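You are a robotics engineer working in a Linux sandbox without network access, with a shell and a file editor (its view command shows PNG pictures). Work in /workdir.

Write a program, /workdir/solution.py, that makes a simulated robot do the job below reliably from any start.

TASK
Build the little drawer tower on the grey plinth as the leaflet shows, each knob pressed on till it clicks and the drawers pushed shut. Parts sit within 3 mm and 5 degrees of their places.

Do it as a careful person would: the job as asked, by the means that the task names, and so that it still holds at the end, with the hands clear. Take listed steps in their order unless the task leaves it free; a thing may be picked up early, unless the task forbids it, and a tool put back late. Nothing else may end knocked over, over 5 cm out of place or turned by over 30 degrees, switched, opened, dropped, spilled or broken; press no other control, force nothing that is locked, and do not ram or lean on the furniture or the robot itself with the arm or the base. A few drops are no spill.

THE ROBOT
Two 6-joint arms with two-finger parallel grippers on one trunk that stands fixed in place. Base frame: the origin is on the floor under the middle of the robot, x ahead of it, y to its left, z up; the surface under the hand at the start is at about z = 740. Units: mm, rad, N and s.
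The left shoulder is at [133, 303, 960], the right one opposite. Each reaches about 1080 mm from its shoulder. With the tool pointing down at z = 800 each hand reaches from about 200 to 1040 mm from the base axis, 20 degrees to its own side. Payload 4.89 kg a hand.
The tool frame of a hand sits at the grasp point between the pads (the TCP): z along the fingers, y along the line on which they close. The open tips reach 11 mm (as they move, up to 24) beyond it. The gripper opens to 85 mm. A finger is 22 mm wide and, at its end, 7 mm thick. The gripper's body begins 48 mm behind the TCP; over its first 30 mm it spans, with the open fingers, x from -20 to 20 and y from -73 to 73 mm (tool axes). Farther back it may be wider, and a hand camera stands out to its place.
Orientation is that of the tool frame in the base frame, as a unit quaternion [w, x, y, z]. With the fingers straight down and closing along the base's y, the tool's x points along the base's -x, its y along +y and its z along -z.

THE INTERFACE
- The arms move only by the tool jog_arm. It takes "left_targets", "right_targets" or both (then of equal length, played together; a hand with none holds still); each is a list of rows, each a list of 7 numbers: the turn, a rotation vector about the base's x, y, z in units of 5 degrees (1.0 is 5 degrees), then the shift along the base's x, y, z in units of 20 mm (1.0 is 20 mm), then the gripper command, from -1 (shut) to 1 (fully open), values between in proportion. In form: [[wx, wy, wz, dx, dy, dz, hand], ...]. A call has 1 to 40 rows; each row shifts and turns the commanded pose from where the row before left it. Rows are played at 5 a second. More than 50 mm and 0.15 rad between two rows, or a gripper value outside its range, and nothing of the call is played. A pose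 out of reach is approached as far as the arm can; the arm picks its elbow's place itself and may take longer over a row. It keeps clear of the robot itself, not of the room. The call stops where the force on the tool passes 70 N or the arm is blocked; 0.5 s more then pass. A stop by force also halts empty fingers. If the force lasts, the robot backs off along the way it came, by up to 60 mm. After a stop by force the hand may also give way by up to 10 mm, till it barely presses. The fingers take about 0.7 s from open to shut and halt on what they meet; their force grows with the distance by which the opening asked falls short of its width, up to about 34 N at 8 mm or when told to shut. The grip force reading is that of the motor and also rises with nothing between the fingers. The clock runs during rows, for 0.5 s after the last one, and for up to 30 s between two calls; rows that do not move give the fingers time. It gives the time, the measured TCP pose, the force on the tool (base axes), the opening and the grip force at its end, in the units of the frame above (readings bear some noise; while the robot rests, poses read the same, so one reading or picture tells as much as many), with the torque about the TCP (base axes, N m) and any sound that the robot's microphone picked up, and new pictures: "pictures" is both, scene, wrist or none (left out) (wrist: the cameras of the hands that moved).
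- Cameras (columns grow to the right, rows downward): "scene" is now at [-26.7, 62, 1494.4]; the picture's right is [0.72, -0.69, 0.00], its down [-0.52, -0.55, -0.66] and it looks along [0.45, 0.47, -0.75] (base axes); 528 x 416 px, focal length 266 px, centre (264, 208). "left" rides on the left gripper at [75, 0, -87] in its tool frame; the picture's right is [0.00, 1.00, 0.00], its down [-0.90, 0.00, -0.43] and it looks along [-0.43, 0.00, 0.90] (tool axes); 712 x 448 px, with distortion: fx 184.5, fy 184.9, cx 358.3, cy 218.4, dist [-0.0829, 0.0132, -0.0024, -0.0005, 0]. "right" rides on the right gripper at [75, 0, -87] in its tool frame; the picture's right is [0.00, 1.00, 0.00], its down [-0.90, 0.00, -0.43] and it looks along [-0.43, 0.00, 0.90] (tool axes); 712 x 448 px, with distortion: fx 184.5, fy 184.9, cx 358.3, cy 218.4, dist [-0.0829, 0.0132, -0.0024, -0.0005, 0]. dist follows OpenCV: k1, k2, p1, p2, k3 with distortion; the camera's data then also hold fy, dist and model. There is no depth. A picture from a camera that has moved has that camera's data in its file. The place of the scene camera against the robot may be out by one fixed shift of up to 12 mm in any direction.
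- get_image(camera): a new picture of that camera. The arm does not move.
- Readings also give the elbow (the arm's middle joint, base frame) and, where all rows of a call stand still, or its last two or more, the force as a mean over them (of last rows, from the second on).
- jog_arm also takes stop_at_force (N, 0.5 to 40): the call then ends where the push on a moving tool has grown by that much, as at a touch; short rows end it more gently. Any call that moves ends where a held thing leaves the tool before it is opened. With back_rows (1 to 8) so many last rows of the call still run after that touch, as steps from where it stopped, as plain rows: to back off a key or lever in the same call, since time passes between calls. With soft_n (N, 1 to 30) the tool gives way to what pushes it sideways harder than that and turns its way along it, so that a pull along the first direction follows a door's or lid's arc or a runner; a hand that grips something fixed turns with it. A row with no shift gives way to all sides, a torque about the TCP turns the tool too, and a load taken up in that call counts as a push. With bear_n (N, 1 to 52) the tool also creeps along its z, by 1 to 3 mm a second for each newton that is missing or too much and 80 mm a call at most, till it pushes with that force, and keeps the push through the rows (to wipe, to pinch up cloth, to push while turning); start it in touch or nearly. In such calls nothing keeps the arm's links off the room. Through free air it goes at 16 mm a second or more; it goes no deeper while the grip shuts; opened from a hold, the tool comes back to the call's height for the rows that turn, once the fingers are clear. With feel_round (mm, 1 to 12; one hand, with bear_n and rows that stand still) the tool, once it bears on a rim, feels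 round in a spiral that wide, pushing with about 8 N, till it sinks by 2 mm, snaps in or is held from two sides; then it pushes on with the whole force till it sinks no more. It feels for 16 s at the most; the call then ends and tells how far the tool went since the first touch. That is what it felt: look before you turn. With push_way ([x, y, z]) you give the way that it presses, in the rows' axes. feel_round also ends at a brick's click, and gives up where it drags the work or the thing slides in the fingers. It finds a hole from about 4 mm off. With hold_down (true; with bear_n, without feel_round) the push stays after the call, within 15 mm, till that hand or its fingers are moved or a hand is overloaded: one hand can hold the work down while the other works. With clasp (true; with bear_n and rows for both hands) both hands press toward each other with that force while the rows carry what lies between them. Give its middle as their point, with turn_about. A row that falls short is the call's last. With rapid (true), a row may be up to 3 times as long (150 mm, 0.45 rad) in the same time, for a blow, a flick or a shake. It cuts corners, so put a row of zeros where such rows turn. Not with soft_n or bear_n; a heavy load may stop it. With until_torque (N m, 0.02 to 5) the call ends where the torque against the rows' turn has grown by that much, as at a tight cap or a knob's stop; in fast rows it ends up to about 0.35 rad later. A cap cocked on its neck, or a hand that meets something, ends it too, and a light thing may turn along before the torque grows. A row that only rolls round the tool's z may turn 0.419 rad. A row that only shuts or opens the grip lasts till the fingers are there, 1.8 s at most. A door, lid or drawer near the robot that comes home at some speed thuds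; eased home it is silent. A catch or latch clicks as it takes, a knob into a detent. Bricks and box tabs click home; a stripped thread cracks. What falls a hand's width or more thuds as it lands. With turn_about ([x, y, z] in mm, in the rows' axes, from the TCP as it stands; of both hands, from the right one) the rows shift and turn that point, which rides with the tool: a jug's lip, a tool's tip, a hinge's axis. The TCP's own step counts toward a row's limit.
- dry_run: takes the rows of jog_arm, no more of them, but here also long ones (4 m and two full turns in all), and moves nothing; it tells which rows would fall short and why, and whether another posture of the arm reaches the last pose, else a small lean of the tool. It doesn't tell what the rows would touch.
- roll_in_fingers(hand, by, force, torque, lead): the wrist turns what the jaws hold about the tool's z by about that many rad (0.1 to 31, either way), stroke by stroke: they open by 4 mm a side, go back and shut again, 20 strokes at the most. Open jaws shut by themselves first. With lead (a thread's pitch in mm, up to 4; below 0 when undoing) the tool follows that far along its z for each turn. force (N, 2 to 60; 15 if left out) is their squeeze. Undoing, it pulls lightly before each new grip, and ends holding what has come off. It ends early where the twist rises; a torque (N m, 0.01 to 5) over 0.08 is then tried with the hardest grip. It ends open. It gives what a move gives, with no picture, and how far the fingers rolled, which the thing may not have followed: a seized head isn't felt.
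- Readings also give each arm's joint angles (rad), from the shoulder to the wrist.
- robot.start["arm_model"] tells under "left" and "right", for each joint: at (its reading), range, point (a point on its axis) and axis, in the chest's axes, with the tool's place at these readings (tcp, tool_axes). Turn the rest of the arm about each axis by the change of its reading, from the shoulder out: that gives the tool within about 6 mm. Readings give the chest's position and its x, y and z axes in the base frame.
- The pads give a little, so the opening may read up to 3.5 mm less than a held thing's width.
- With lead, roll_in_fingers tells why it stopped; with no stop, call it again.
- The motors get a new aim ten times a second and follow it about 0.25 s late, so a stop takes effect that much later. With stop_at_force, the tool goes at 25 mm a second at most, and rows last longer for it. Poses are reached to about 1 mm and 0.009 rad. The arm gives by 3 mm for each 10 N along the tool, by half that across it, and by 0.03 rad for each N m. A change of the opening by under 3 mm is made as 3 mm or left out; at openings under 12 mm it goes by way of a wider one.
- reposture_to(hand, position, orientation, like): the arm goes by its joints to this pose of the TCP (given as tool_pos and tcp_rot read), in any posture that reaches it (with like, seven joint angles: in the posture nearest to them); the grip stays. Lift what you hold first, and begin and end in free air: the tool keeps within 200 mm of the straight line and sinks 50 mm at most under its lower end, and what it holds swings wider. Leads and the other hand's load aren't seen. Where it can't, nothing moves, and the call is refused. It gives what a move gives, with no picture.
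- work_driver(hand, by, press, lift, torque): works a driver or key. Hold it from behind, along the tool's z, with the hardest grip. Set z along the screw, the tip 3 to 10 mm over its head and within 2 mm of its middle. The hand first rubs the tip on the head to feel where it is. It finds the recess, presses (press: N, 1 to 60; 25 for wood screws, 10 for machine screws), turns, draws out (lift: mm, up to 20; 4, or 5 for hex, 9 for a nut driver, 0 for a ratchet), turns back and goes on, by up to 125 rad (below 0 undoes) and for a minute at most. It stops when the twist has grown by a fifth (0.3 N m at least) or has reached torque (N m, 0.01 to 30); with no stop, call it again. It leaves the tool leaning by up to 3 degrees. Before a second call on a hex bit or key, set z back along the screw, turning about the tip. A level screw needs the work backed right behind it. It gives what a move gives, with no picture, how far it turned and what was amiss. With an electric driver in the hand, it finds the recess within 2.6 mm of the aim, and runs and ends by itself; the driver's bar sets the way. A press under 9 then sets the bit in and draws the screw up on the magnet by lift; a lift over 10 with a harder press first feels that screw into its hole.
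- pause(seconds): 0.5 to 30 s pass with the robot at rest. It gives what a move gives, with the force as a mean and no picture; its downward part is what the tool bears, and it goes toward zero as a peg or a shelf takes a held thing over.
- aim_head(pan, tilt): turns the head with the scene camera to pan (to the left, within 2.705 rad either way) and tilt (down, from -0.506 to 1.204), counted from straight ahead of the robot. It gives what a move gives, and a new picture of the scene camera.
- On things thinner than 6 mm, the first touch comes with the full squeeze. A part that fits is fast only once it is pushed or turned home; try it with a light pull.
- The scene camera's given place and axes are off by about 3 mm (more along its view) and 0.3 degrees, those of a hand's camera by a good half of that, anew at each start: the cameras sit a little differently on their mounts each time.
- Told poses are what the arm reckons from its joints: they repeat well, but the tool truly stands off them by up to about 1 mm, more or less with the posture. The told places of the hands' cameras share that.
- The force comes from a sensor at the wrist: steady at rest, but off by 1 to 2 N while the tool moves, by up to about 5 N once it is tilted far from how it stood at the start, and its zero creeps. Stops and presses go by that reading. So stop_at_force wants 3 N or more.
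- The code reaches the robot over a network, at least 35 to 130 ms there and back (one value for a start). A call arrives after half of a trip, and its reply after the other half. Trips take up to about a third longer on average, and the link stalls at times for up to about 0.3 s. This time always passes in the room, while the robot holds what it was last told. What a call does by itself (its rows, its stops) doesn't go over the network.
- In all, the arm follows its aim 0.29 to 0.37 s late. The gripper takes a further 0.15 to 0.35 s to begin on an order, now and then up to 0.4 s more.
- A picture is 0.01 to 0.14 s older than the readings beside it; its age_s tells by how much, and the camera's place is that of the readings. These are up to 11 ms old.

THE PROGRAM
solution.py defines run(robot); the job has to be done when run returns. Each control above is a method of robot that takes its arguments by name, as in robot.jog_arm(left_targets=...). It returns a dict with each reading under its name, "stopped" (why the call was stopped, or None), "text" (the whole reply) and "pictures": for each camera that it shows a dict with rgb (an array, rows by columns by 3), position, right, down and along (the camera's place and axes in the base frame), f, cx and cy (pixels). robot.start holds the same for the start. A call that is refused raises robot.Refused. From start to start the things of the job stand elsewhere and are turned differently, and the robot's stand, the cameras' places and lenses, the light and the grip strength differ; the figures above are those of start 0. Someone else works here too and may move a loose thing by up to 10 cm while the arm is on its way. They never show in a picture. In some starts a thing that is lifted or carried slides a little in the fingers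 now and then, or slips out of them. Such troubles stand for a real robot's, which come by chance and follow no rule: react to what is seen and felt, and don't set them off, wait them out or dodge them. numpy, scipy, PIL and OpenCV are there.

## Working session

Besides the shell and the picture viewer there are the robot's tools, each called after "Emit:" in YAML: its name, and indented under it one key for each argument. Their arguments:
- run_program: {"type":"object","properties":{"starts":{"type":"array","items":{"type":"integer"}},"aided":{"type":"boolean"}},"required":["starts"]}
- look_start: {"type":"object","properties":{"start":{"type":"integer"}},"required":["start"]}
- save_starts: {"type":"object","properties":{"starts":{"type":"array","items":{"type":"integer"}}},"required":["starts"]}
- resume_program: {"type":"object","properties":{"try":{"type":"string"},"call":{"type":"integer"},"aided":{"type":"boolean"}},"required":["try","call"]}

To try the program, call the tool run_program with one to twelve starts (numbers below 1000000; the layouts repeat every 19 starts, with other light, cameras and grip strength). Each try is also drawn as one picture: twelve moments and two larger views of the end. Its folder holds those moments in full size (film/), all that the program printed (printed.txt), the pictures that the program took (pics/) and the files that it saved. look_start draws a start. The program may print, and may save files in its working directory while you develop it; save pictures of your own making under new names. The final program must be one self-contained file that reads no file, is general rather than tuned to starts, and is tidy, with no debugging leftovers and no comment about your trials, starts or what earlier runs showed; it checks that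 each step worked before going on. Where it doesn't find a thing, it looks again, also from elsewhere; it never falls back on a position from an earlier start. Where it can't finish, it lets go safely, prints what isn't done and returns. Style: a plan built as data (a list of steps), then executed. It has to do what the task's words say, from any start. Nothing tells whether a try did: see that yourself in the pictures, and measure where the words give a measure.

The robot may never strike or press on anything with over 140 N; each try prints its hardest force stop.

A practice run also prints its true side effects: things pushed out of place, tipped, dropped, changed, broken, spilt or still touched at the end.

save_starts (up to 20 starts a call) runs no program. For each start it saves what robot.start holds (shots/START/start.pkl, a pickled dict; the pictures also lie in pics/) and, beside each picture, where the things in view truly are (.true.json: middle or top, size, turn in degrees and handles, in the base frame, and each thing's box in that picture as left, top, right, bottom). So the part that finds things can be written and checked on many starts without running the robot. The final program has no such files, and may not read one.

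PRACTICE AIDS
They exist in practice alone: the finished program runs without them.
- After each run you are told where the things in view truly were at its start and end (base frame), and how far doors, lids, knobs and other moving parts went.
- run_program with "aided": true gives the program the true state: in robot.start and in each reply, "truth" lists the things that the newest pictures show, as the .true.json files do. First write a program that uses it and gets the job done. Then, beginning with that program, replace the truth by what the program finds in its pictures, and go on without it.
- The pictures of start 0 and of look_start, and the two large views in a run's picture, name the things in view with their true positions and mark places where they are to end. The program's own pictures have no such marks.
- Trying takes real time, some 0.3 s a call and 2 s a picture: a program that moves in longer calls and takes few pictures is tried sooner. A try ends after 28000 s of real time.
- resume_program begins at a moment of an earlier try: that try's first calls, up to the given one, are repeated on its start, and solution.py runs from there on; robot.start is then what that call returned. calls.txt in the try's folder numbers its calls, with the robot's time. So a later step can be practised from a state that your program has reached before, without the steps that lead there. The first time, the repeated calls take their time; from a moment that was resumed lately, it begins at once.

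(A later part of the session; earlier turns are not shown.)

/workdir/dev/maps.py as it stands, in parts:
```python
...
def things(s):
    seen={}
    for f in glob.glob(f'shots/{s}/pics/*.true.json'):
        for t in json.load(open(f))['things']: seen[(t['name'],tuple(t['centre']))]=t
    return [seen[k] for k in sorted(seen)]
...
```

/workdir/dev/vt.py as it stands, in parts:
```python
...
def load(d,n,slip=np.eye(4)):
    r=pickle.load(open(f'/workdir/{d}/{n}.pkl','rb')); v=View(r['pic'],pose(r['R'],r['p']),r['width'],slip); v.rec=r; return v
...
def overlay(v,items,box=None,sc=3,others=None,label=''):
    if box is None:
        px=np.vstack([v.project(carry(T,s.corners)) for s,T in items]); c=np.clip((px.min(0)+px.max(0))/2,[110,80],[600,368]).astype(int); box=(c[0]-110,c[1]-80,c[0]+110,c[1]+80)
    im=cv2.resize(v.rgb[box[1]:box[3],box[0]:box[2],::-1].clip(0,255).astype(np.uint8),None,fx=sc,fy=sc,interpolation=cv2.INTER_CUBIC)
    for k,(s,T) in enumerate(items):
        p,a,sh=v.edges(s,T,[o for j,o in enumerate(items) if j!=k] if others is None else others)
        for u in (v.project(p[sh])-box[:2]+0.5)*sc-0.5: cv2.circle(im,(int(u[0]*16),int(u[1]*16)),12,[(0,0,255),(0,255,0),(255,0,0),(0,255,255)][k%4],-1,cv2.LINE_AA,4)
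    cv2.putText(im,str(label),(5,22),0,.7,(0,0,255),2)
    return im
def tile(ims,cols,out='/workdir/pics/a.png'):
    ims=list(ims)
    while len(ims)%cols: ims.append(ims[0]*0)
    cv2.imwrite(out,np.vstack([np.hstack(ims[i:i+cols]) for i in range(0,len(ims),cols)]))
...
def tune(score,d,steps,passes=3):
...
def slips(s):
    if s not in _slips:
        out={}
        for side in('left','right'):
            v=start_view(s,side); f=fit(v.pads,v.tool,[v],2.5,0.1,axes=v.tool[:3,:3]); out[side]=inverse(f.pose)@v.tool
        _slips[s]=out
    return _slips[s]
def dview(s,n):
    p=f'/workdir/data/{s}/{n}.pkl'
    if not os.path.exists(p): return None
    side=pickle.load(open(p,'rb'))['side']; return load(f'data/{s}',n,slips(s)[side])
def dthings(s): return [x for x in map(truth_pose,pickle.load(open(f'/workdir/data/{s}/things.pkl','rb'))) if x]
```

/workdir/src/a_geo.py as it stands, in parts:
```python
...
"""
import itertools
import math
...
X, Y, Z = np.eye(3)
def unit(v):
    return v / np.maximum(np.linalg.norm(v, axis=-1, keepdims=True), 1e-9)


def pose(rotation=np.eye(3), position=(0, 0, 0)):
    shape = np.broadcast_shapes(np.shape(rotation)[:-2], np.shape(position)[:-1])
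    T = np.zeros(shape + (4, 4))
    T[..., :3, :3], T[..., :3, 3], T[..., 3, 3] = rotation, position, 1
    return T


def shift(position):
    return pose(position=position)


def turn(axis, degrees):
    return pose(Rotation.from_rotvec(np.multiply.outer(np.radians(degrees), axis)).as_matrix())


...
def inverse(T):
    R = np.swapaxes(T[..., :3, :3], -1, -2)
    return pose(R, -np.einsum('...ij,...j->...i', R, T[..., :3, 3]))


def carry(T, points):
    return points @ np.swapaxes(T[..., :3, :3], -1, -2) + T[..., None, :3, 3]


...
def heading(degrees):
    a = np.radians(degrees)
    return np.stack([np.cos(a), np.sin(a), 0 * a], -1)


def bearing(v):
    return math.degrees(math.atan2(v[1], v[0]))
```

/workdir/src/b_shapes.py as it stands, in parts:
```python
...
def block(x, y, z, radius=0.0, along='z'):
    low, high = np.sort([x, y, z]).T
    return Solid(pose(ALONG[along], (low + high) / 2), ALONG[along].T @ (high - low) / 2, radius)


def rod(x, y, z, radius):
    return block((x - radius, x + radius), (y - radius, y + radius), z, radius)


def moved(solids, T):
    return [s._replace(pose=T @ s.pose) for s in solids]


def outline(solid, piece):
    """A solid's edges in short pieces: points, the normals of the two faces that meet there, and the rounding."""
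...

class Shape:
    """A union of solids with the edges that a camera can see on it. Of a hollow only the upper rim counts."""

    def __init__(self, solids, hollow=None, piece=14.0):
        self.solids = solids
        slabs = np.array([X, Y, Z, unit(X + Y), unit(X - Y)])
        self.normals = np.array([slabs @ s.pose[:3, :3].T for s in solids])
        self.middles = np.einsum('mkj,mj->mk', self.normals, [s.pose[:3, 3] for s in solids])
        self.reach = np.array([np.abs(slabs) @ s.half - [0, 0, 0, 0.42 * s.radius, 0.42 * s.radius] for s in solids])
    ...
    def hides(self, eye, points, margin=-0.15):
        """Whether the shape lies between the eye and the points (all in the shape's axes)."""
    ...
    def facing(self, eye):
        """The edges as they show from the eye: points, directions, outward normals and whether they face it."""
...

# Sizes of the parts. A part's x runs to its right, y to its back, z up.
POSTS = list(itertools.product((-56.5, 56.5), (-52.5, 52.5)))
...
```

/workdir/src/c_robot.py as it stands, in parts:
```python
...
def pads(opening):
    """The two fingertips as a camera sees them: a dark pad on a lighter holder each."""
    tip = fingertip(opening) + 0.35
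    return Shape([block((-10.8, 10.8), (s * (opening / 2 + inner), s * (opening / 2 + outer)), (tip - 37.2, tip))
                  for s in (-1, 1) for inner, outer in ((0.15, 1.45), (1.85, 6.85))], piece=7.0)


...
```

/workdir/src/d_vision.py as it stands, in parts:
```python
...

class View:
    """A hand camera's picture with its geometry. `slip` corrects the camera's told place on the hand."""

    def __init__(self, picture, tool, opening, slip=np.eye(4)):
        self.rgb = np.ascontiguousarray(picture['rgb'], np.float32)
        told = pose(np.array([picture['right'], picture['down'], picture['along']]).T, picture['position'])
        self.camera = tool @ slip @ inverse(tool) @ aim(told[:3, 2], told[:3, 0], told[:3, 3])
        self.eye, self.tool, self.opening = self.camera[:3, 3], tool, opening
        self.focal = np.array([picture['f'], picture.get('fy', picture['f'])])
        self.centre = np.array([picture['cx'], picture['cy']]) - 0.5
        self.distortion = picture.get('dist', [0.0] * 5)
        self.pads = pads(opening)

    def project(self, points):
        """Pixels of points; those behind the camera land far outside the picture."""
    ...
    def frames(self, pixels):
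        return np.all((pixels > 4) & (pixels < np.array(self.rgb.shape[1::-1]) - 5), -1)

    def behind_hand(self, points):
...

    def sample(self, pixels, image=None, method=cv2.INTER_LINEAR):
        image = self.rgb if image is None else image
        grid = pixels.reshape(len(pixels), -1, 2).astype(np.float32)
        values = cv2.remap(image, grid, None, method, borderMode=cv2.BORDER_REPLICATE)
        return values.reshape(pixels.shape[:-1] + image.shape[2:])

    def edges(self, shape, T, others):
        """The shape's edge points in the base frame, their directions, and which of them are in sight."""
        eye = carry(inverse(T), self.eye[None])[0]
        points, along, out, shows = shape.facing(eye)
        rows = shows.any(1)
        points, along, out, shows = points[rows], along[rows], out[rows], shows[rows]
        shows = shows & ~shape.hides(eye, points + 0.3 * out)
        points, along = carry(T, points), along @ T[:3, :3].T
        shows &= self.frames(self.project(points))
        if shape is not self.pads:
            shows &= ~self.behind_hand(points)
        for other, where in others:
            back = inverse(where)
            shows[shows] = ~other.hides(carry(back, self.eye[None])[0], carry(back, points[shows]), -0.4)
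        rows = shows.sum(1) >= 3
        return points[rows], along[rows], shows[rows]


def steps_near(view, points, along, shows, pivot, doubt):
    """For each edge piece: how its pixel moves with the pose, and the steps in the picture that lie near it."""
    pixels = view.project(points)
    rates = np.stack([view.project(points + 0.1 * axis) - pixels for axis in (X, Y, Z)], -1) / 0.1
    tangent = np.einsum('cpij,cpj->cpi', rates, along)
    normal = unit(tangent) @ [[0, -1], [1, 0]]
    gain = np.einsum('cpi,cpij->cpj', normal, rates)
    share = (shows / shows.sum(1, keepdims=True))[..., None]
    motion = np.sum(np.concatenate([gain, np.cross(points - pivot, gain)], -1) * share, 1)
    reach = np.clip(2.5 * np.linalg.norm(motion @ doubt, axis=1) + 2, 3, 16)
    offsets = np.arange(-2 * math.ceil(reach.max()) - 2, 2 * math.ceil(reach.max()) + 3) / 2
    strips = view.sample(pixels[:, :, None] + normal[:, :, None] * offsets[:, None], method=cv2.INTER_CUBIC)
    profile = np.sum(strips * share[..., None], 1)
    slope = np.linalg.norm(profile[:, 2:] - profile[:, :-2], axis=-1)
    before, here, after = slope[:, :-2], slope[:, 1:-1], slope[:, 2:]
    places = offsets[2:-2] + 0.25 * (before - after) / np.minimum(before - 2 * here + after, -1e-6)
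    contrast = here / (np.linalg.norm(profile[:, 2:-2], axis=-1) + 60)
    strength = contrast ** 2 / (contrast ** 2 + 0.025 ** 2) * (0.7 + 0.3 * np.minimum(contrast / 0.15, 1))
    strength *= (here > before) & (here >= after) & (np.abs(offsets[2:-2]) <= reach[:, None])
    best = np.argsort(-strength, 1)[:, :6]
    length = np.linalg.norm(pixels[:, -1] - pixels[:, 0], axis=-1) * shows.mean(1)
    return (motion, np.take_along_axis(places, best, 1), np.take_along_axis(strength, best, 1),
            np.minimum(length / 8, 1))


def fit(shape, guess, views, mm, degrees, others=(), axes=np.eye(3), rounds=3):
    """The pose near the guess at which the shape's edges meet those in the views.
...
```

```bash
cd /workdir; python3 - <<'E'
s=open('src/b_shapes.py').read()
i=s.index('# Sizes of the parts')
s=s[:i]+'''# Sizes of the things. A thing's x runs to its right, y to its back, z up.
DESK_HEIGHT, TRAY_FLOOR = 740.0, 4.0
POSTS = list(itertools.product((-56.0, 56.0), (-52.0, 52.0)))
PLINTH_HEIGHT, STOREY, FLOOR, PEG = 10.0, 46.0, 2.2, 7.0
DRAWER_LENGTH, DRAWER_HEIGHT, STUD = 112.0, 40.8, 7.0

PLINTH = Shape([block((-63, 63), (-60, 60), (0, PLINTH_HEIGHT), 3.0)] + [rod(x, y, (10, 15), 2.6) for x, y in POSTS])
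FRAME = Shape([block((-48.8, 48.8), (-58.3, 56), (0, FLOOR)), block((-48.8, 48.8), (56, 59), (0, 45.7))]
              + [block((48.8 * s, 51.7 * s), (-58.3, 59), (0, 45.7)) for s in (-1, 1)]
              + [rod(x, y, (0, 45.7), 7.0) for x, y in POSTS] + [rod(x, y, (45.7, 53), 2.7) for x, y in POSTS])
TOP = Shape([block((-63.9, 63.9), (-61, 61), (10.5, 26.5), 8.0)] + [rod(x, y, (0, 10.5), 7.0) for x, y in POSTS]
            + [block((-47, 47), (56 * s, 58.5 * s), (0, 10.5)) for s in (-1, 1)],
            block((-61.1, 61.1), (-58.2, 58.2), (13, 26.5), 5.2))
DRAWER = Shape([block((-47.8, 47.8), (0, DRAWER_LENGTH), (0, DRAWER_HEIGHT), 2.5),
                block((-2.8, 2.8), (-STUD, 0), (17.6, 23.2), 2.8, 'y')],
               block((-46, 46), (1.8, DRAWER_LENGTH - 1.8), (2, DRAWER_HEIGHT)))
KNOB = Shape([rod(0, 0, (0, 8), 7.0), rod(0, 0, (8, 17), 10.5)], piece=8.0)
LEAFLET = Shape(moved([block((-210, 210), (0, 325), (-2, 0))], shift((0, -96, 1)) @ turn(X, 54.5)), piece=35.0)


def tray(width, depth):
    x, y = np.array([-0.5, 0.5]) * width, np.array([-0.5, 0.5]) * depth
    return Shape([block(x, y, (0, 11), 12.0)], block(x * (1 - 6 / width), y * (1 - 6 / depth), (4, 11), 9.0), 25.0)

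'''
open('src/b_shapes.py','w').write(s)
s=open('src/d_vision.py').read()
s=s.replace('''        self.pads = pads(opening)
''','''        self.pads = pads(opening)
        self.hsv = cv2.cvtColor(cv2.GaussianBlur(self.rgb, (0, 0), 0.8), cv2.COLOR_RGB2HSV)
''')
s=s.replace('''    def edges(self, shape, T, others):''','''    def rays(self, pixels):
        lens = np.array([[self.focal[0], 0, self.centre[0]], [0, self.focal[1], self.centre[1]], [0, 0, 1]])
        flat = cv2.undistortPointsIter(pixels[:, None], lens, np.array(self.distortion, float), None, None,
                                       (cv2.TERM_CRITERIA_COUNT, 25, 0))[:, 0]
        return unit(np.column_stack([flat, np.ones(len(flat))]) @ self.camera[:3, :3].T)

    @functools.cached_property
    def edgels(self):
        """Rays through the picture's edge pixels, and rays one pixel further along each edge."""
        level = 600 * np.log(cv2.GaussianBlur(self.rgb, (0, 0), 0.7) + 35)
        gx, gy = (cv2.Sobel(level, cv2.CV_32F, *order) for order in ((1, 0), (0, 1)))
        rows, columns = np.nonzero(cv2.Canny(gx.astype(np.int16), gy.astype(np.int16), 90, 170, L2gradient=True))
        xx, xy, yy = (cv2.blur(g.sum(-1), (3, 3))[rows, columns] for g in (gx * gx, gx * gy, gy * gy))
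        along = heading(np.degrees(0.5 * np.arctan2(2 * xy, xx - yy)) + 90)[:, :2]
        pixels = np.column_stack([columns, rows]).astype(float)
        rays = self.rays(pixels)
        free = ~self.behind_hand(self.eye + 400 * rays)
        return rays[free], self.rays(pixels + along)[free]

    def edgels_on(self, height):
        """Where the edge pixels would lie on a level plane, and their directions there in degrees."""
        rays, further = self.edgels
        near = (height - self.eye[2]) * rays[:, 2] > (height - self.eye[2]) ** 2 / SIGHT
        a, b = (self.eye[:2] + r[near, :2] * (height - self.eye[2]) / r[near, 2:] for r in (rays, further))
        return a, np.degrees(np.arctan2(*(b - a).T[::-1]))

    def edges(self, shape, T, others):''')
s=s.replace('''

class View:''','''
SIGHT = 750.0                                         # a camera tells little of what lies further off


class View:''')
s+='''
def tint(hue):
    """Tells how much each pixel looks like plastic of this hue."""
    def likeness(view):
        off = np.abs((view.hsv[..., 0] - hue + 180) % 360 - 180)
        return np.clip((32 - off) / 8, 0, 1) * np.clip((view.hsv[..., 1] - 0.1) / 0.1, 0, 1)
    return likeness


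def grey(view):
    """Tells how much each pixel looks grey or white under the room's light."""
    return np.clip((0.36 - view.hsv[..., 1]) / 0.1, 0, 1)


def coverage(shape, T, views, likeness, others):
    """How much of what shows of the shape has the right colour."""
    inner = shape.middle + 0.8 * shape.half * (np.indices((5, 5, 5)).reshape(3, -1).T / 2 - 1)
    values = [0.5]
    for view in views:
        spots = carry(T, inner[shape.hides(carry(inverse(T), view.eye[None])[0], inner, 2.0)])
        spots = spots[view.in_sight(spots, others)]
        if len(spots):
            values += list(view.sample(view.project(spots), likeness(view)).ravel())
    return float(np.mean(values))


def likely_places(shape, rest, likeness, views, region, turns, count):
    """Poses in the region (lowest and highest x, y) at which the shape's level upper edges meet edges in the views.

    rest is the shape's pose when it lies around the origin; it is tried at the headings in turns.
    """
    points, along, out, shows = shape.facing(carry(inverse(rest), 5000 * Z[None])[0])
    shows = shows & ~shape.hides(carry(inverse(rest), 5000 * Z[None])[0], points + 0.3 * out)
    points, along, out = carry(rest, points[:, 2]), along[:, 2] @ rest[:3, :3].T, out[:, 2] @ rest[:3, :3].T
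    level = shows[:, 2] & (np.abs(along[:, 2]) < 0.45) & (out[:, 2] > -0.3)
    level &= (out[:, 2] > 0.3) | (shape.half.max() < 20)
    points, angles = points[level], np.degrees(np.arctan2(along[level, 1], along[level, 0]))
    cell = float(np.clip(shape.half.max() / 18, 1.5, 5))
    border = int(np.linalg.norm(points[:, :2], axis=1).max() / cell) + 2
    corner = np.asarray(region[0], float) - border * cell
    size = ((region[1] - np.asarray(region[0])) / cell).astype(int) + 1
    grid = corner + cell * np.moveaxis(np.indices(size + 2 * border), 0, -1)
    heights = DESK_HEIGHT + TRAY_FLOOR / 2 + points[:, 2].max() - 5 * cell * np.round(
        (points[:, 2].max() - points[:, 2]) / (5 * cell))
    maps, colour = {}, 0
    for height in np.unique(heights):
        votes, watchers, colour = np.zeros((12,) + grid.shape[:2], np.float32), 0.3, 0
        plane = np.dstack([grid, np.full(grid.shape[:2], height)])
        for view in views:
            pixels = view.project(plane)
            sight = view.frames(pixels) & (np.linalg.norm(plane - view.eye, axis=-1) < SIGHT)
            free = cv2.resize(np.float32(~view.behind_hand(plane[::4, ::4])), sight.shape[::-1])
            weight = sight * free * np.float32((300 / np.maximum(np.linalg.norm(plane - view.eye, axis=-1), 300)) ** 2)
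            spots, directions = view.edgels_on(height)
            index = np.round((spots - corner) / cell).astype(int)
            inside = np.all((index >= 0) & (index < grid.shape[:2]), 1)
            marks = np.zeros(votes.shape, np.float32)
            for nudge in (-8, 8):
                marks[np.round((directions[inside] + nudge) / 15).astype(int) % 12, *index[inside].T] = 1
            for layer, mark in zip(votes, marks):
                layer += weight * (0.3 * mark + 0.7 * cv2.dilate(mark, np.ones((3, 3), np.uint8)))
            watchers, colour = watchers + weight, colour + weight * view.sample(pixels, likeness(view))
        maps[height], colour = votes / watchers, colour / watchers
    scores = np.zeros((len(turns), *size), np.float32)
    for score, yaw in zip(scores, turns):
        offsets = np.round(carry(turn(Z, yaw), points)[:, :2] / cell).astype(int) + border
        for (i, j), angle, height in zip(offsets, angles, heights):
            score += maps[height][round((angle + yaw) / 15) % 12, i:i + size[0], j:j + size[1]]
    if shape.half.max() < 100:
        scores *= 0.3 + cv2.blur(colour, (7, 7))[border:-border, border:-border]
    places = []
    for _ in range(count):
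        k, i, j = np.unravel_index(scores.argmax(), scores.shape)
        if scores[k, i, j] <= 0:
            break
        places.append(shift([*grid[i + border, j + border], DESK_HEIGHT + TRAY_FLOOR / 2]) @ turn(Z, turns[k]) @ rest)
        alike = np.abs((turns - turns[k] + 180) % 360 - 180) < 25
        scores[alike, max(i - 5, 0):i + 6, max(j - 5, 0):j + 6] = 0
    return places

'''
s=s.replace('''        shows &= self.frames(self.project(points))
        if shape is not self.pads:
            shows &= ~self.behind_hand(points)
        for other, where in others:
            back = inverse(where)
            shows[shows] = ~other.hides(carry(back, self.eye[None])[0], carry(back, points[shows]), -0.4)
''','''        if shape is not self.pads:
            shows[shows] = self.in_sight(points[shows], others)
''')
s=s.replace('''    def sample(self, pixels''','''    def in_sight(self, points, others):
        clear = self.frames(self.project(points)) & ~self.behind_hand(points)
        for other, where in others:
            back = inverse(where)
            clear[clear] = ~other.hides(carry(back, self.eye[None])[0], carry(back, points[clear]), -0.4)
        return clear

    def sample(self, pixels''')
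open('src/d_vision.py','w').write(s)
s=open('src/a_geo.py').read().replace('import itertools','import functools\nimport itertools')
open('src/a_geo.py','w').write(s)
E
cat >> dev/vt.py <<'E'
def resting(shape,R):
    c=carry(R,shape.corners); return shift([-c[:,0].mean(),-c[:,1].mean(),-c[:,2].min()])@R
def all_truth(s): return pickle.load(open(f'/workdir/data/{s}/things.pkl','rb'))
E
cat > /tmp/t.py <<'E'
exec(open('/workdir/dev/vt.py').read())
I=np.eye(4)
K={'plinth':(PLINTH,I,grey,180,6),'frame':(FRAME,I,grey,360,16),'top':(TOP,I,grey,180,10),'teal':(DRAWER,turn(X,-90),tint(165),360,6),'pink':(DRAWER,turn(X,-90),tint(350),360,6),'purple':(DRAWER,turn(X,-90),tint(275),360,6),
'leaflet':(LEAFLET,I,grey,360,8),'drawer tray':(tray(220,270),I,grey,180,6),'frame tray':(tray(310,310),I,grey,90,6)}
for s in map(int,sys.argv[1:]):
    V=[dview(s,f's{i}') for i in range(5)]; th=dthings(s)+[(t['name'],K[t['name']][0],shift([*t['centre'][:2],740])@turn(Z,t['yaw'])) for t in all_truth(s) if t['name'] in K and t['name']!='plinth']
    line=f'{s}: '; t0=time.time()
    for name,(shape,R,like,sym,n) in K.items():
        C=likely_places(shape,resting(shape,R),like,V,((250,-500),(1250,1100)),np.arange(0,sym,4 if shape.half.max()<100 else 2),n)
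        F=[fit(shape,c,V,(4,4,2.5),(.4,.4,3),rounds=2) for c in C]
        tr=[T for a,b,T in th if a==name]
        good=[any(np.linalg.norm(carry(f.pose,shape.middle[None])-carry(T,shape.middle[None]))<8 and abs((bearing(f.pose[:3,0])-bearing(T[:3,0])+sym/2)%sym-sym/2)<4 for T in tr) for f in F]
        sc=[f.support*min(1,coverage(shape,f.pose,V,like,[])/0.7) for f in F]
        line+=f"{name[:8]} "+','.join(f'{i}:{100*x:.0f}' for i,(x,g) in enumerate(zip(sc,good)) if g)+f"/{100*max([x for x,g in zip(sc,good) if not g]+[0]):.0f} | "
    print(line,round(time.time()-t0),flush=True)
E
export OMP_NUM_THREADS=1 OPENBLAS_NUM_THREADS=1; python3 /tmp/t.py 0 1 2 3 4 5 6 7 8 9 > /tmp/o1 2>&1 & python3 /tmp/t.py 10 11 12 13 14 15 16 17 18; wait; cat /tmp/o1
```

```text
10: plinth 0:73/60 | frame 0:64,2:59,3:57/52 | top /56 | teal 0:58/53 | pink 1:61/54 | purple 0:61/58 | leaflet /20 | drawer t 0:52/41 | frame tr 0:56/26 |  9
11: plinth 0:73/66 | frame 0:68,2:67,5:64/52 | top 6:65/60 | teal 1:58/63 | pink 1:67/60 | purple 1:65/63 | leaflet /27 | drawer t 0:57/49 | frame tr 0:60/32 |  9
12: plinth 0:75/58 | frame 0:56,2:54,3:50/50 | top /50 | teal 1:50/45 | pink 1:57/47 | purple 1:30/28 | leaflet /17 | drawer t 0:45/41 | frame tr 0:52/27 |  9
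13: plinth 0:69/61 | frame 0:66,4:61,5:65/56 | top 8:67/55 | teal 0:66/65 | pink 0:59,3:49/54 | purple 1:61,3:44/56 | leaflet /18 | drawer t 0:56/36 | frame tr 1:58/36 |  10
14: plinth 0:70/59 | frame 0:65,2:59,3:65/53 | top /58 | teal 0:46/46 | pink 1:56/50 | purple 0:62/59 | leaflet /29 | drawer t 0:54/27 | frame tr 0:55/29 |  9
15: plinth 0:72/54 | frame 0:50,2:52,3:46/43 | top /51 | teal 1:57/54 | pink 1:63/59 | purple 1:66/59 | leaflet /15 | drawer t 0:46/32 | frame tr 0:48/21 |  8
16: plinth 0:55/43 | frame 1:62,9:63/56 | top /43 | teal 0:69/65 | pink 1:71/69 | purple 1:67,3:47,4:67/69 | leaflet /18 | drawer t 0:52/38 | frame tr 0:50,1:50/47 |  7
17: plinth 0:76/57 | frame 0:65,1:67,3:60/55 | top /54 | teal 1:58/52 | pink 1:61/55 | purple 1:67/62 | leaflet /17 | drawer t 0:57/43 | frame tr 0:53/30 |  8
18: plinth 0:79/59 | frame 0:64,3:60,4:61/54 | top /56 | teal 1:70/66 | pink 1:65/62 | purple 0:67/64 | leaflet /25 | drawer t 0:57/46 | frame tr 0:54/31 |  8
0: plinth 0:67/49 | frame 0:64,3:65/59 | top /45 | teal 0:72/68 | pink 1:75/71 | purple 1:71,3:37,5:71/72 | leaflet /15 | drawer t 0:50/26 | frame tr 0:56,4:54/47 |  8
1: plinth 0:75/54 | frame 0:71,1:76,4:71/66 | top 0:69/57 | teal 0:73/70 | pink 1:81/83 | purple 0:75/79 | leaflet /21 | drawer t 0:58/42 | frame tr 0:61,1:60/46 |  8
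2: plinth 0:69/59 | frame 0:67,2:62,3:64/57 | top /56 | teal 1:54,3:48/51 | pink 0:56/51 | purple 1:57/53 | leaflet /25 | drawer t 0:60/38 | frame tr 0:53/38 |  10
3: plinth 0:69/55 | frame 0:52,1:44,3:51/44 | top /54 | teal 0:55/57 | pink 1:55/52 | purple 0:62/54 | leaflet /19 | drawer t 0:47/40 | frame tr 0:46/38 |  8
4: plinth 0:58/47 | frame 0:59,1:62/52 | top /40 | teal 1:70,3:53/67 | pink 1:64/64 | purple 1:40,5:37/38 | leaflet /28 | drawer t 0:53/29 | frame tr 0:55,1:55/20 |  8
5: plinth 0:50/48 | frame 0:50,5:51/52 | top /42 | teal /45 | pink 1:51/46 | purple 1:63/60 | leaflet /12 | drawer t 0:42/30 | frame tr 0:47,1:48/45 |  7
6: plinth 0:67/48 | frame 0:44,2:44,3:44/35 | top /49 | teal 1:51/47 | pink 1:59/53 | purple 0:57/51 | leaflet /27 | drawer t 0:43/31 | frame tr 0:44/28 |  8
7: plinth 0:81/64 | frame 0:69,2:64,3:64/57 | top 9:63/48 | teal 0:63/60 | pink 0:69/60 | purple 0:69/63 | leaflet /23 | drawer t 0:54/46 | frame tr 0:61/29 |  7
8: plinth 0:69/51 | frame 0:45,1:48,7:44/40 | top 6:51/46 | teal 0:57/52 | pink 0:64/60 | purple 0:59/52 | leaflet /16 | drawer t 0:42/36 | frame tr 0:45/17 |  8
9: plinth 0:74/59 | frame 0:56,1:63,13:48/58 | top /59 | teal 1:70,3:64/69 | pink 1:67,4:67/67 | purple 1:64,3:54,4:64/61 | leaflet /20 | drawer t 0:57/41 | frame tr 0:56,1:56/44 |  8
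```

```bash
cd /workdir; cat > /tmp/t2.py <<'E'
exec(open('/workdir/dev/vt.py').read())
ims=[]
K={'leaflet':LEAFLET,'drawer tray':tray(220,270),'frame tray':tray(310,310)}
for s,n in ((7,'s2'),(7,'s3'),(0,'s1'),(0,'s0')):
    v=dview(s,n); it=[(K[t['name']],shift([*t['centre'][:2],740])@turn(Z,t['yaw'])) for t in all_truth(s) if t['name'] in K]
    ims.append(overlay(v,it,(100,0,612,340),sc=1.85))
tile(ims,2)
E
python3 /tmp/t2.py
```

```text
(no output)
```

View /workdir/pics/a.png

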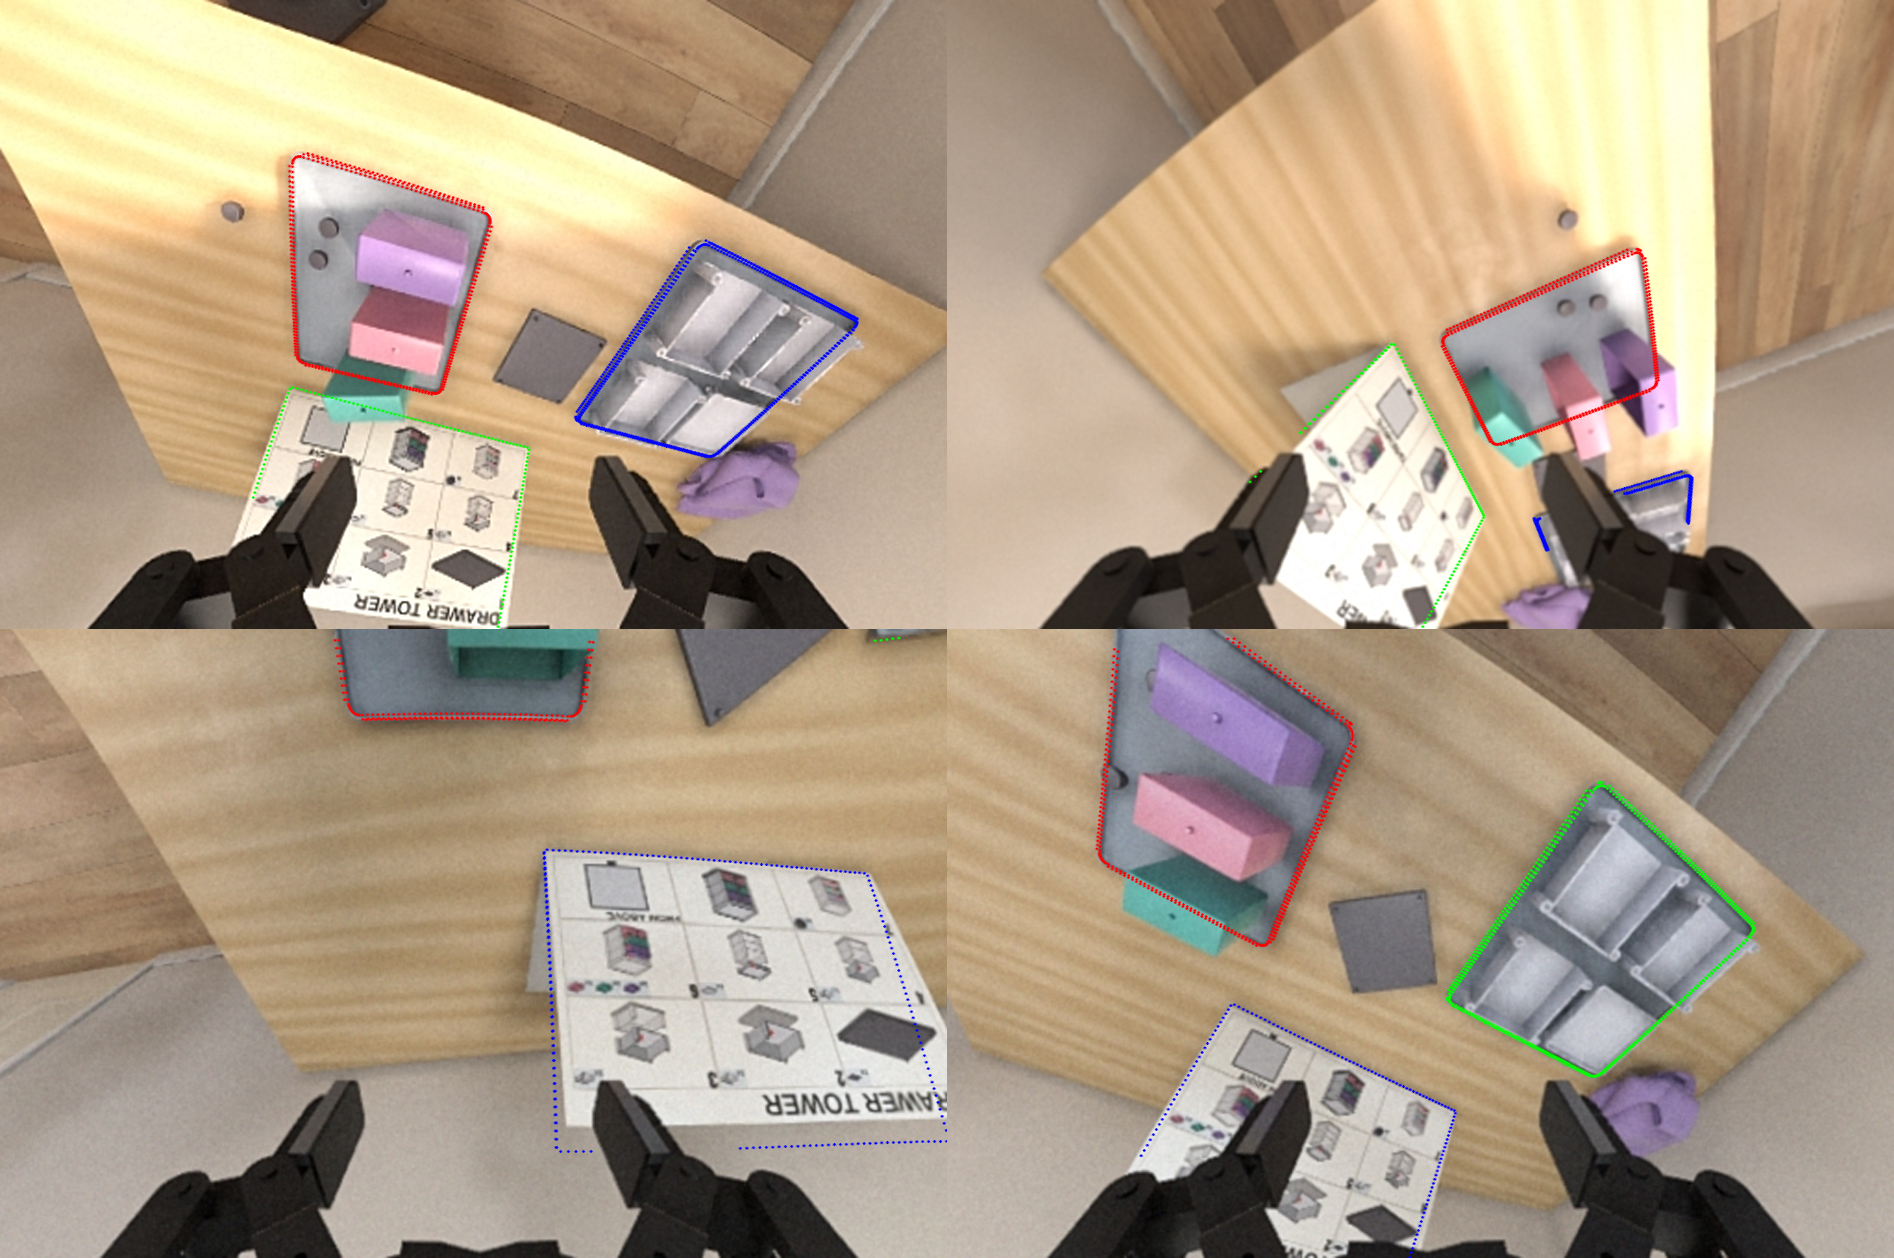

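```bash
cd /workdir; python3 - <<'E'
s=open('src/b_shapes.py').read()
i=s.index('class Shape:'); j=s.index('# Sizes of the things')
s=s[:i]+'''def inside(solid, points):
    beyond = np.abs((points - solid.pose[:3, 3]) @ solid.pose[:3, :3]) - solid.half
    return (beyond[..., 2] < 0) & (np.linalg.norm(np.maximum(beyond[..., :2] + solid.radius, 0), axis=-1)
                                   <= solid.radius)


class Shape:
    """A union of solids, the first of them less a hollow, with the edges that a camera can see on it."""

    def __init__(self, solids, hollow=None, piece=14.0):
        self.solids, self.hollow = solids, hollow
        prisms = solids + [hollow] * bool(hollow)
        slabs = np.array([X, Y, Z, unit(X + Y), unit(X - Y)])
        self.normals = np.array([slabs @ s.pose[:3, :3].T for s in prisms])
        self.middles = np.einsum('mkj,mj->mk', self.normals, [s.pose[:3, 3] for s in prisms])
        self.reach = np.array([np.abs(slabs) @ s.half - [0, 0, 0, 0.42 * s.radius, 0.42 * s.radius] for s in prisms])
        corners = np.array(list(itertools.product((-1, 1), repeat=3)))
        points = np.vstack([carry(s.pose, corners * s.half) for s in solids])
        self.middle, self.half = (points.max(0) + points.min(0)) / 2, np.ptp(points, axis=0) / 2
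        self.corners = self.middle + corners * self.half
        outlines = [outline(s, piece) for s in solids]
        if hollow:
            outlines.append(outline(hollow, piece))
        points, n1, n2, rounding = map(np.concatenate, zip(*outlines))
        signs = np.array([(1, 1), (1, -1), (-1, 1), (-1, -1)])
        filled = np.array([self.holds(points + 0.3 * (a * n1 + b * n2)).mean(1) > 0.5 for a, b in signs]).T
        rounded, count = rounding[:, 0, 0] > 0, filled.sum(1)
        self.groove = (count == 3) & ~rounded
        outward = np.where(self.groove[:, None], signs[filled.argmin(1)], -signs[filled.argmax(1)])
        outward[rounded] = 1
        keep = np.where(rounded, count == 4, count % 2 == 1)
        self.edges = [e[keep] for e in (points, n1 * outward[:, None, :1], n2 * outward[:, None, 1:], rounding)]
        self.groove = self.groove[keep]

    def holds(self, points):
        within = [inside(s, points) for s in self.solids]
        if self.hollow:
            within[0] &= ~inside(self.hollow, points)
        return np.any(within, 0)

    def hides(self, eye, points, margin=-0.15):
        """Whether the shape lies between the eye and the points (all in the shape's axes)."""
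        normals, reach = self.normals.reshape(-1, 3).T, self.reach + margin
        if self.hollow:
            reach[-1] = self.reach[-1] + abs(margin)
        rate = ((points - eye) @ normals).astype(np.float32)
        rate[rate == 0] = 1e-6
        middle = (self.middles.ravel() - eye @ normals).astype(np.float32) / rate
        half = reach.ravel().astype(np.float32) / np.abs(rate)
        split = points.shape[:-1] + reach.shape
        enter = np.maximum((middle - half).reshape(split).max(-1), 0)
        leave = np.minimum((middle + half).reshape(split).min(-1), 1)
        hit = enter < leave
        if self.hollow:
            hit[..., 0] &= (enter[..., -1] > enter[..., 0]) | (leave[..., -1] < leave[..., 0])
        return hit[..., :len(self.solids)].any(-1)

    def seen_from(self, eye):
        """The edges as they show from the eye: points, directions, outward normals, and which of them show."""
        points, n1, n2, rounding = self.edges
        view = unit(eye - points)
        f1, f2 = np.sum(n1 * view, -1, keepdims=True), np.sum(n2 * view, -1, keepdims=True)
        skyline = f1 * f2 < 0
        out = unit(np.where(skyline & (rounding > 0), np.abs(f2) * n1 + np.abs(f1) * n2, n1 + n2))
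        points = points + rounding * out
        shows = (skyline & ~self.groove[:, None, None] | (f1 > 0) & (f2 > 0) & (rounding <= 2.5))[..., 0]
        shows[shows] = ~self.hides(eye, (points + 0.3 * out)[shows])
        return points, np.cross(n1, n2), out, shows


'''+s[j:]
i=s.index('FRAME = Shape'); j=s.index('def tray')
s=s[:i]+'''FRAME = Shape([block((-51.7, 51.7), (-58.3, 59), (0, 45.7))]
              + [rod(x, y, z, radius) for x, y in POSTS for z, radius in (((0, 45.7), 7.0), ((45.7, 53), 2.7))],
              block((-48.8, 48.8), (-58.3, 56), (FLOOR, 45.7)))
TOP = Shape([block((-63.9, 63.9), (-61, 61), (10.5, 26.5), 8.0)] + [rod(x, y, (0, 10.5), 7.0) for x, y in POSTS]
            + [block((-47, 47), (56 * s, 58.5 * s), (0, 10.5)) for s in (-1, 1)],
            block((-61.1, 61.1), (-58.2, 58.2), (13, 26.5), 5.2))
DRAWER = Shape([block((-47.8, 47.8), (0, DRAWER_LENGTH), (0, DRAWER_HEIGHT), 2.5),
                block((-2.8, 2.8), (-STUD, 0), (17.6, 23.2), 2.8, 'y')],
               block((-46, 46), (1.8, DRAWER_LENGTH - 1.8), (2, DRAWER_HEIGHT)))
KNOB = Shape([rod(0, 0, (0, 8), 7.0), rod(0, 0, (8, 17), 10.5)], piece=8.0)
LEAFLET = Shape(moved([block((-210, 210), (0, 297), (-1, 0))], shift((0, -96, 0.5)) @ turn(X, 63)), piece=35.0)


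'''+s[j:]
open('src/b_shapes.py','w').write(s)
s=open('src/d_vision.py').read()
i=s.index('    def edges(self, shape'); j=s.index('def steps_near')
s=s[:i]+'''    def edges(self, shape, T, others):
        """The shape's edge points in the base frame, their directions, which are in sight and which are grooves."""
        points, along, _, shows = shape.seen_from(carry(inverse(T), self.eye[None])[0])
        points, along = carry(T, points), along @ T[:3, :3].T
        if shape is not self.pads:
            shows[shows] = self.in_sight(points[shows], others)
        rows = shows.sum(1) >= 3
        return points[rows], along[rows], shows[rows], shape.groove[rows]


'''+s[j:]
s=s.replace("def steps_near(view, points, along, shows, pivot, doubt):","def steps_near(view, points, along, shows, groove, pivot, doubt):")
s=s.replace("np.minimum(length / 8, 1))","np.minimum(length / 8, 1) * np.where(groove, 0.5, 1))")
s=s.replace('''    points, along, out, shows = shape.facing(carry(inverse(rest), 5000 * Z[None])[0])
    shows = shows & ~shape.hides(carry(inverse(rest), 5000 * Z[None])[0], points + 0.3 * out)
''','''    points, along, out, shows = shape.seen_from(carry(inverse(rest), 5000 * Z[None])[0])
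''')
s=s.replace("level = shows[:, 2] & (np.abs(along[:, 2]) < 0.45) & (out[:, 2] > -0.3)","level = shows[:, 2] & ~shape.groove & (np.abs(along[:, 2]) < 0.45) & (out[:, 2] > -0.3)")
open('src/d_vision.py','w').write(s)
s=open('dev/vt.py').read().replace("p,a,sh=v.edges(","p,a,sh,_=v.edges(")
open('dev/vt.py','w').write(s)
E
cat > /tmp/t2.py <<'E'
exec(open('/workdir/dev/vt.py').read())
C=[([dview(s,f's{i}') for i in range(5)],[shift([*t['centre'][:2],740])@turn(Z,t['yaw']) for t in all_truth(s) if t['name']=='leaflet'][0]) for s in range(0,19,2)]
def score(d):
    sh=Shape(moved([block((-d['w'],d['w']),(0,d['L']),(-1,0))],shift((0,-96,.5))@turn(X,d['a'])),piece=35.)
    return np.mean([fit(sh,T,V,(2,2,1),(.1,.1,.5),rounds=2).support for V,T in C])
for a in range(56,76,2): print(a,round(score(dict(w=210,a=a,L=264.5/math.sin(math.radians(a)))),2),end='; ')
tune(score,dict(w=210,L=297,a=63),dict(a=.5,L=2,w=1),2)
th=dthings(1); ims=[]
for n in ('f1','t1','d1','d3','k0','p1'):
    v=load('runs/004_start1',n,slips(1)['left']); it=[(b,c) for a,b,c in th]
    it=[(b,fit(b,c,[v],(2,2,1),(.3,.3,1),it[:k]+it[k+1:]).pose) for k,(b,c) in enumerate(it)]
    ims.append(overlay(v,it,(200,30,510,260),sc=2.1,label=n))
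tile(ims,3)
E
python3 /tmp/t2.py
```

```text
56 0.55; 58 0.61; 60 0.69; 62 0.68; 64 0.56; 66 0.52; 68 0.5; 70 0.48; 72 0.47; 74 0.46; {'w': 210.37, 'L': 294.78, 'a': 61.0} 0.7269
{'w': 210.59, 'L': 294.78, 'a': 60.07} 0.7533
```

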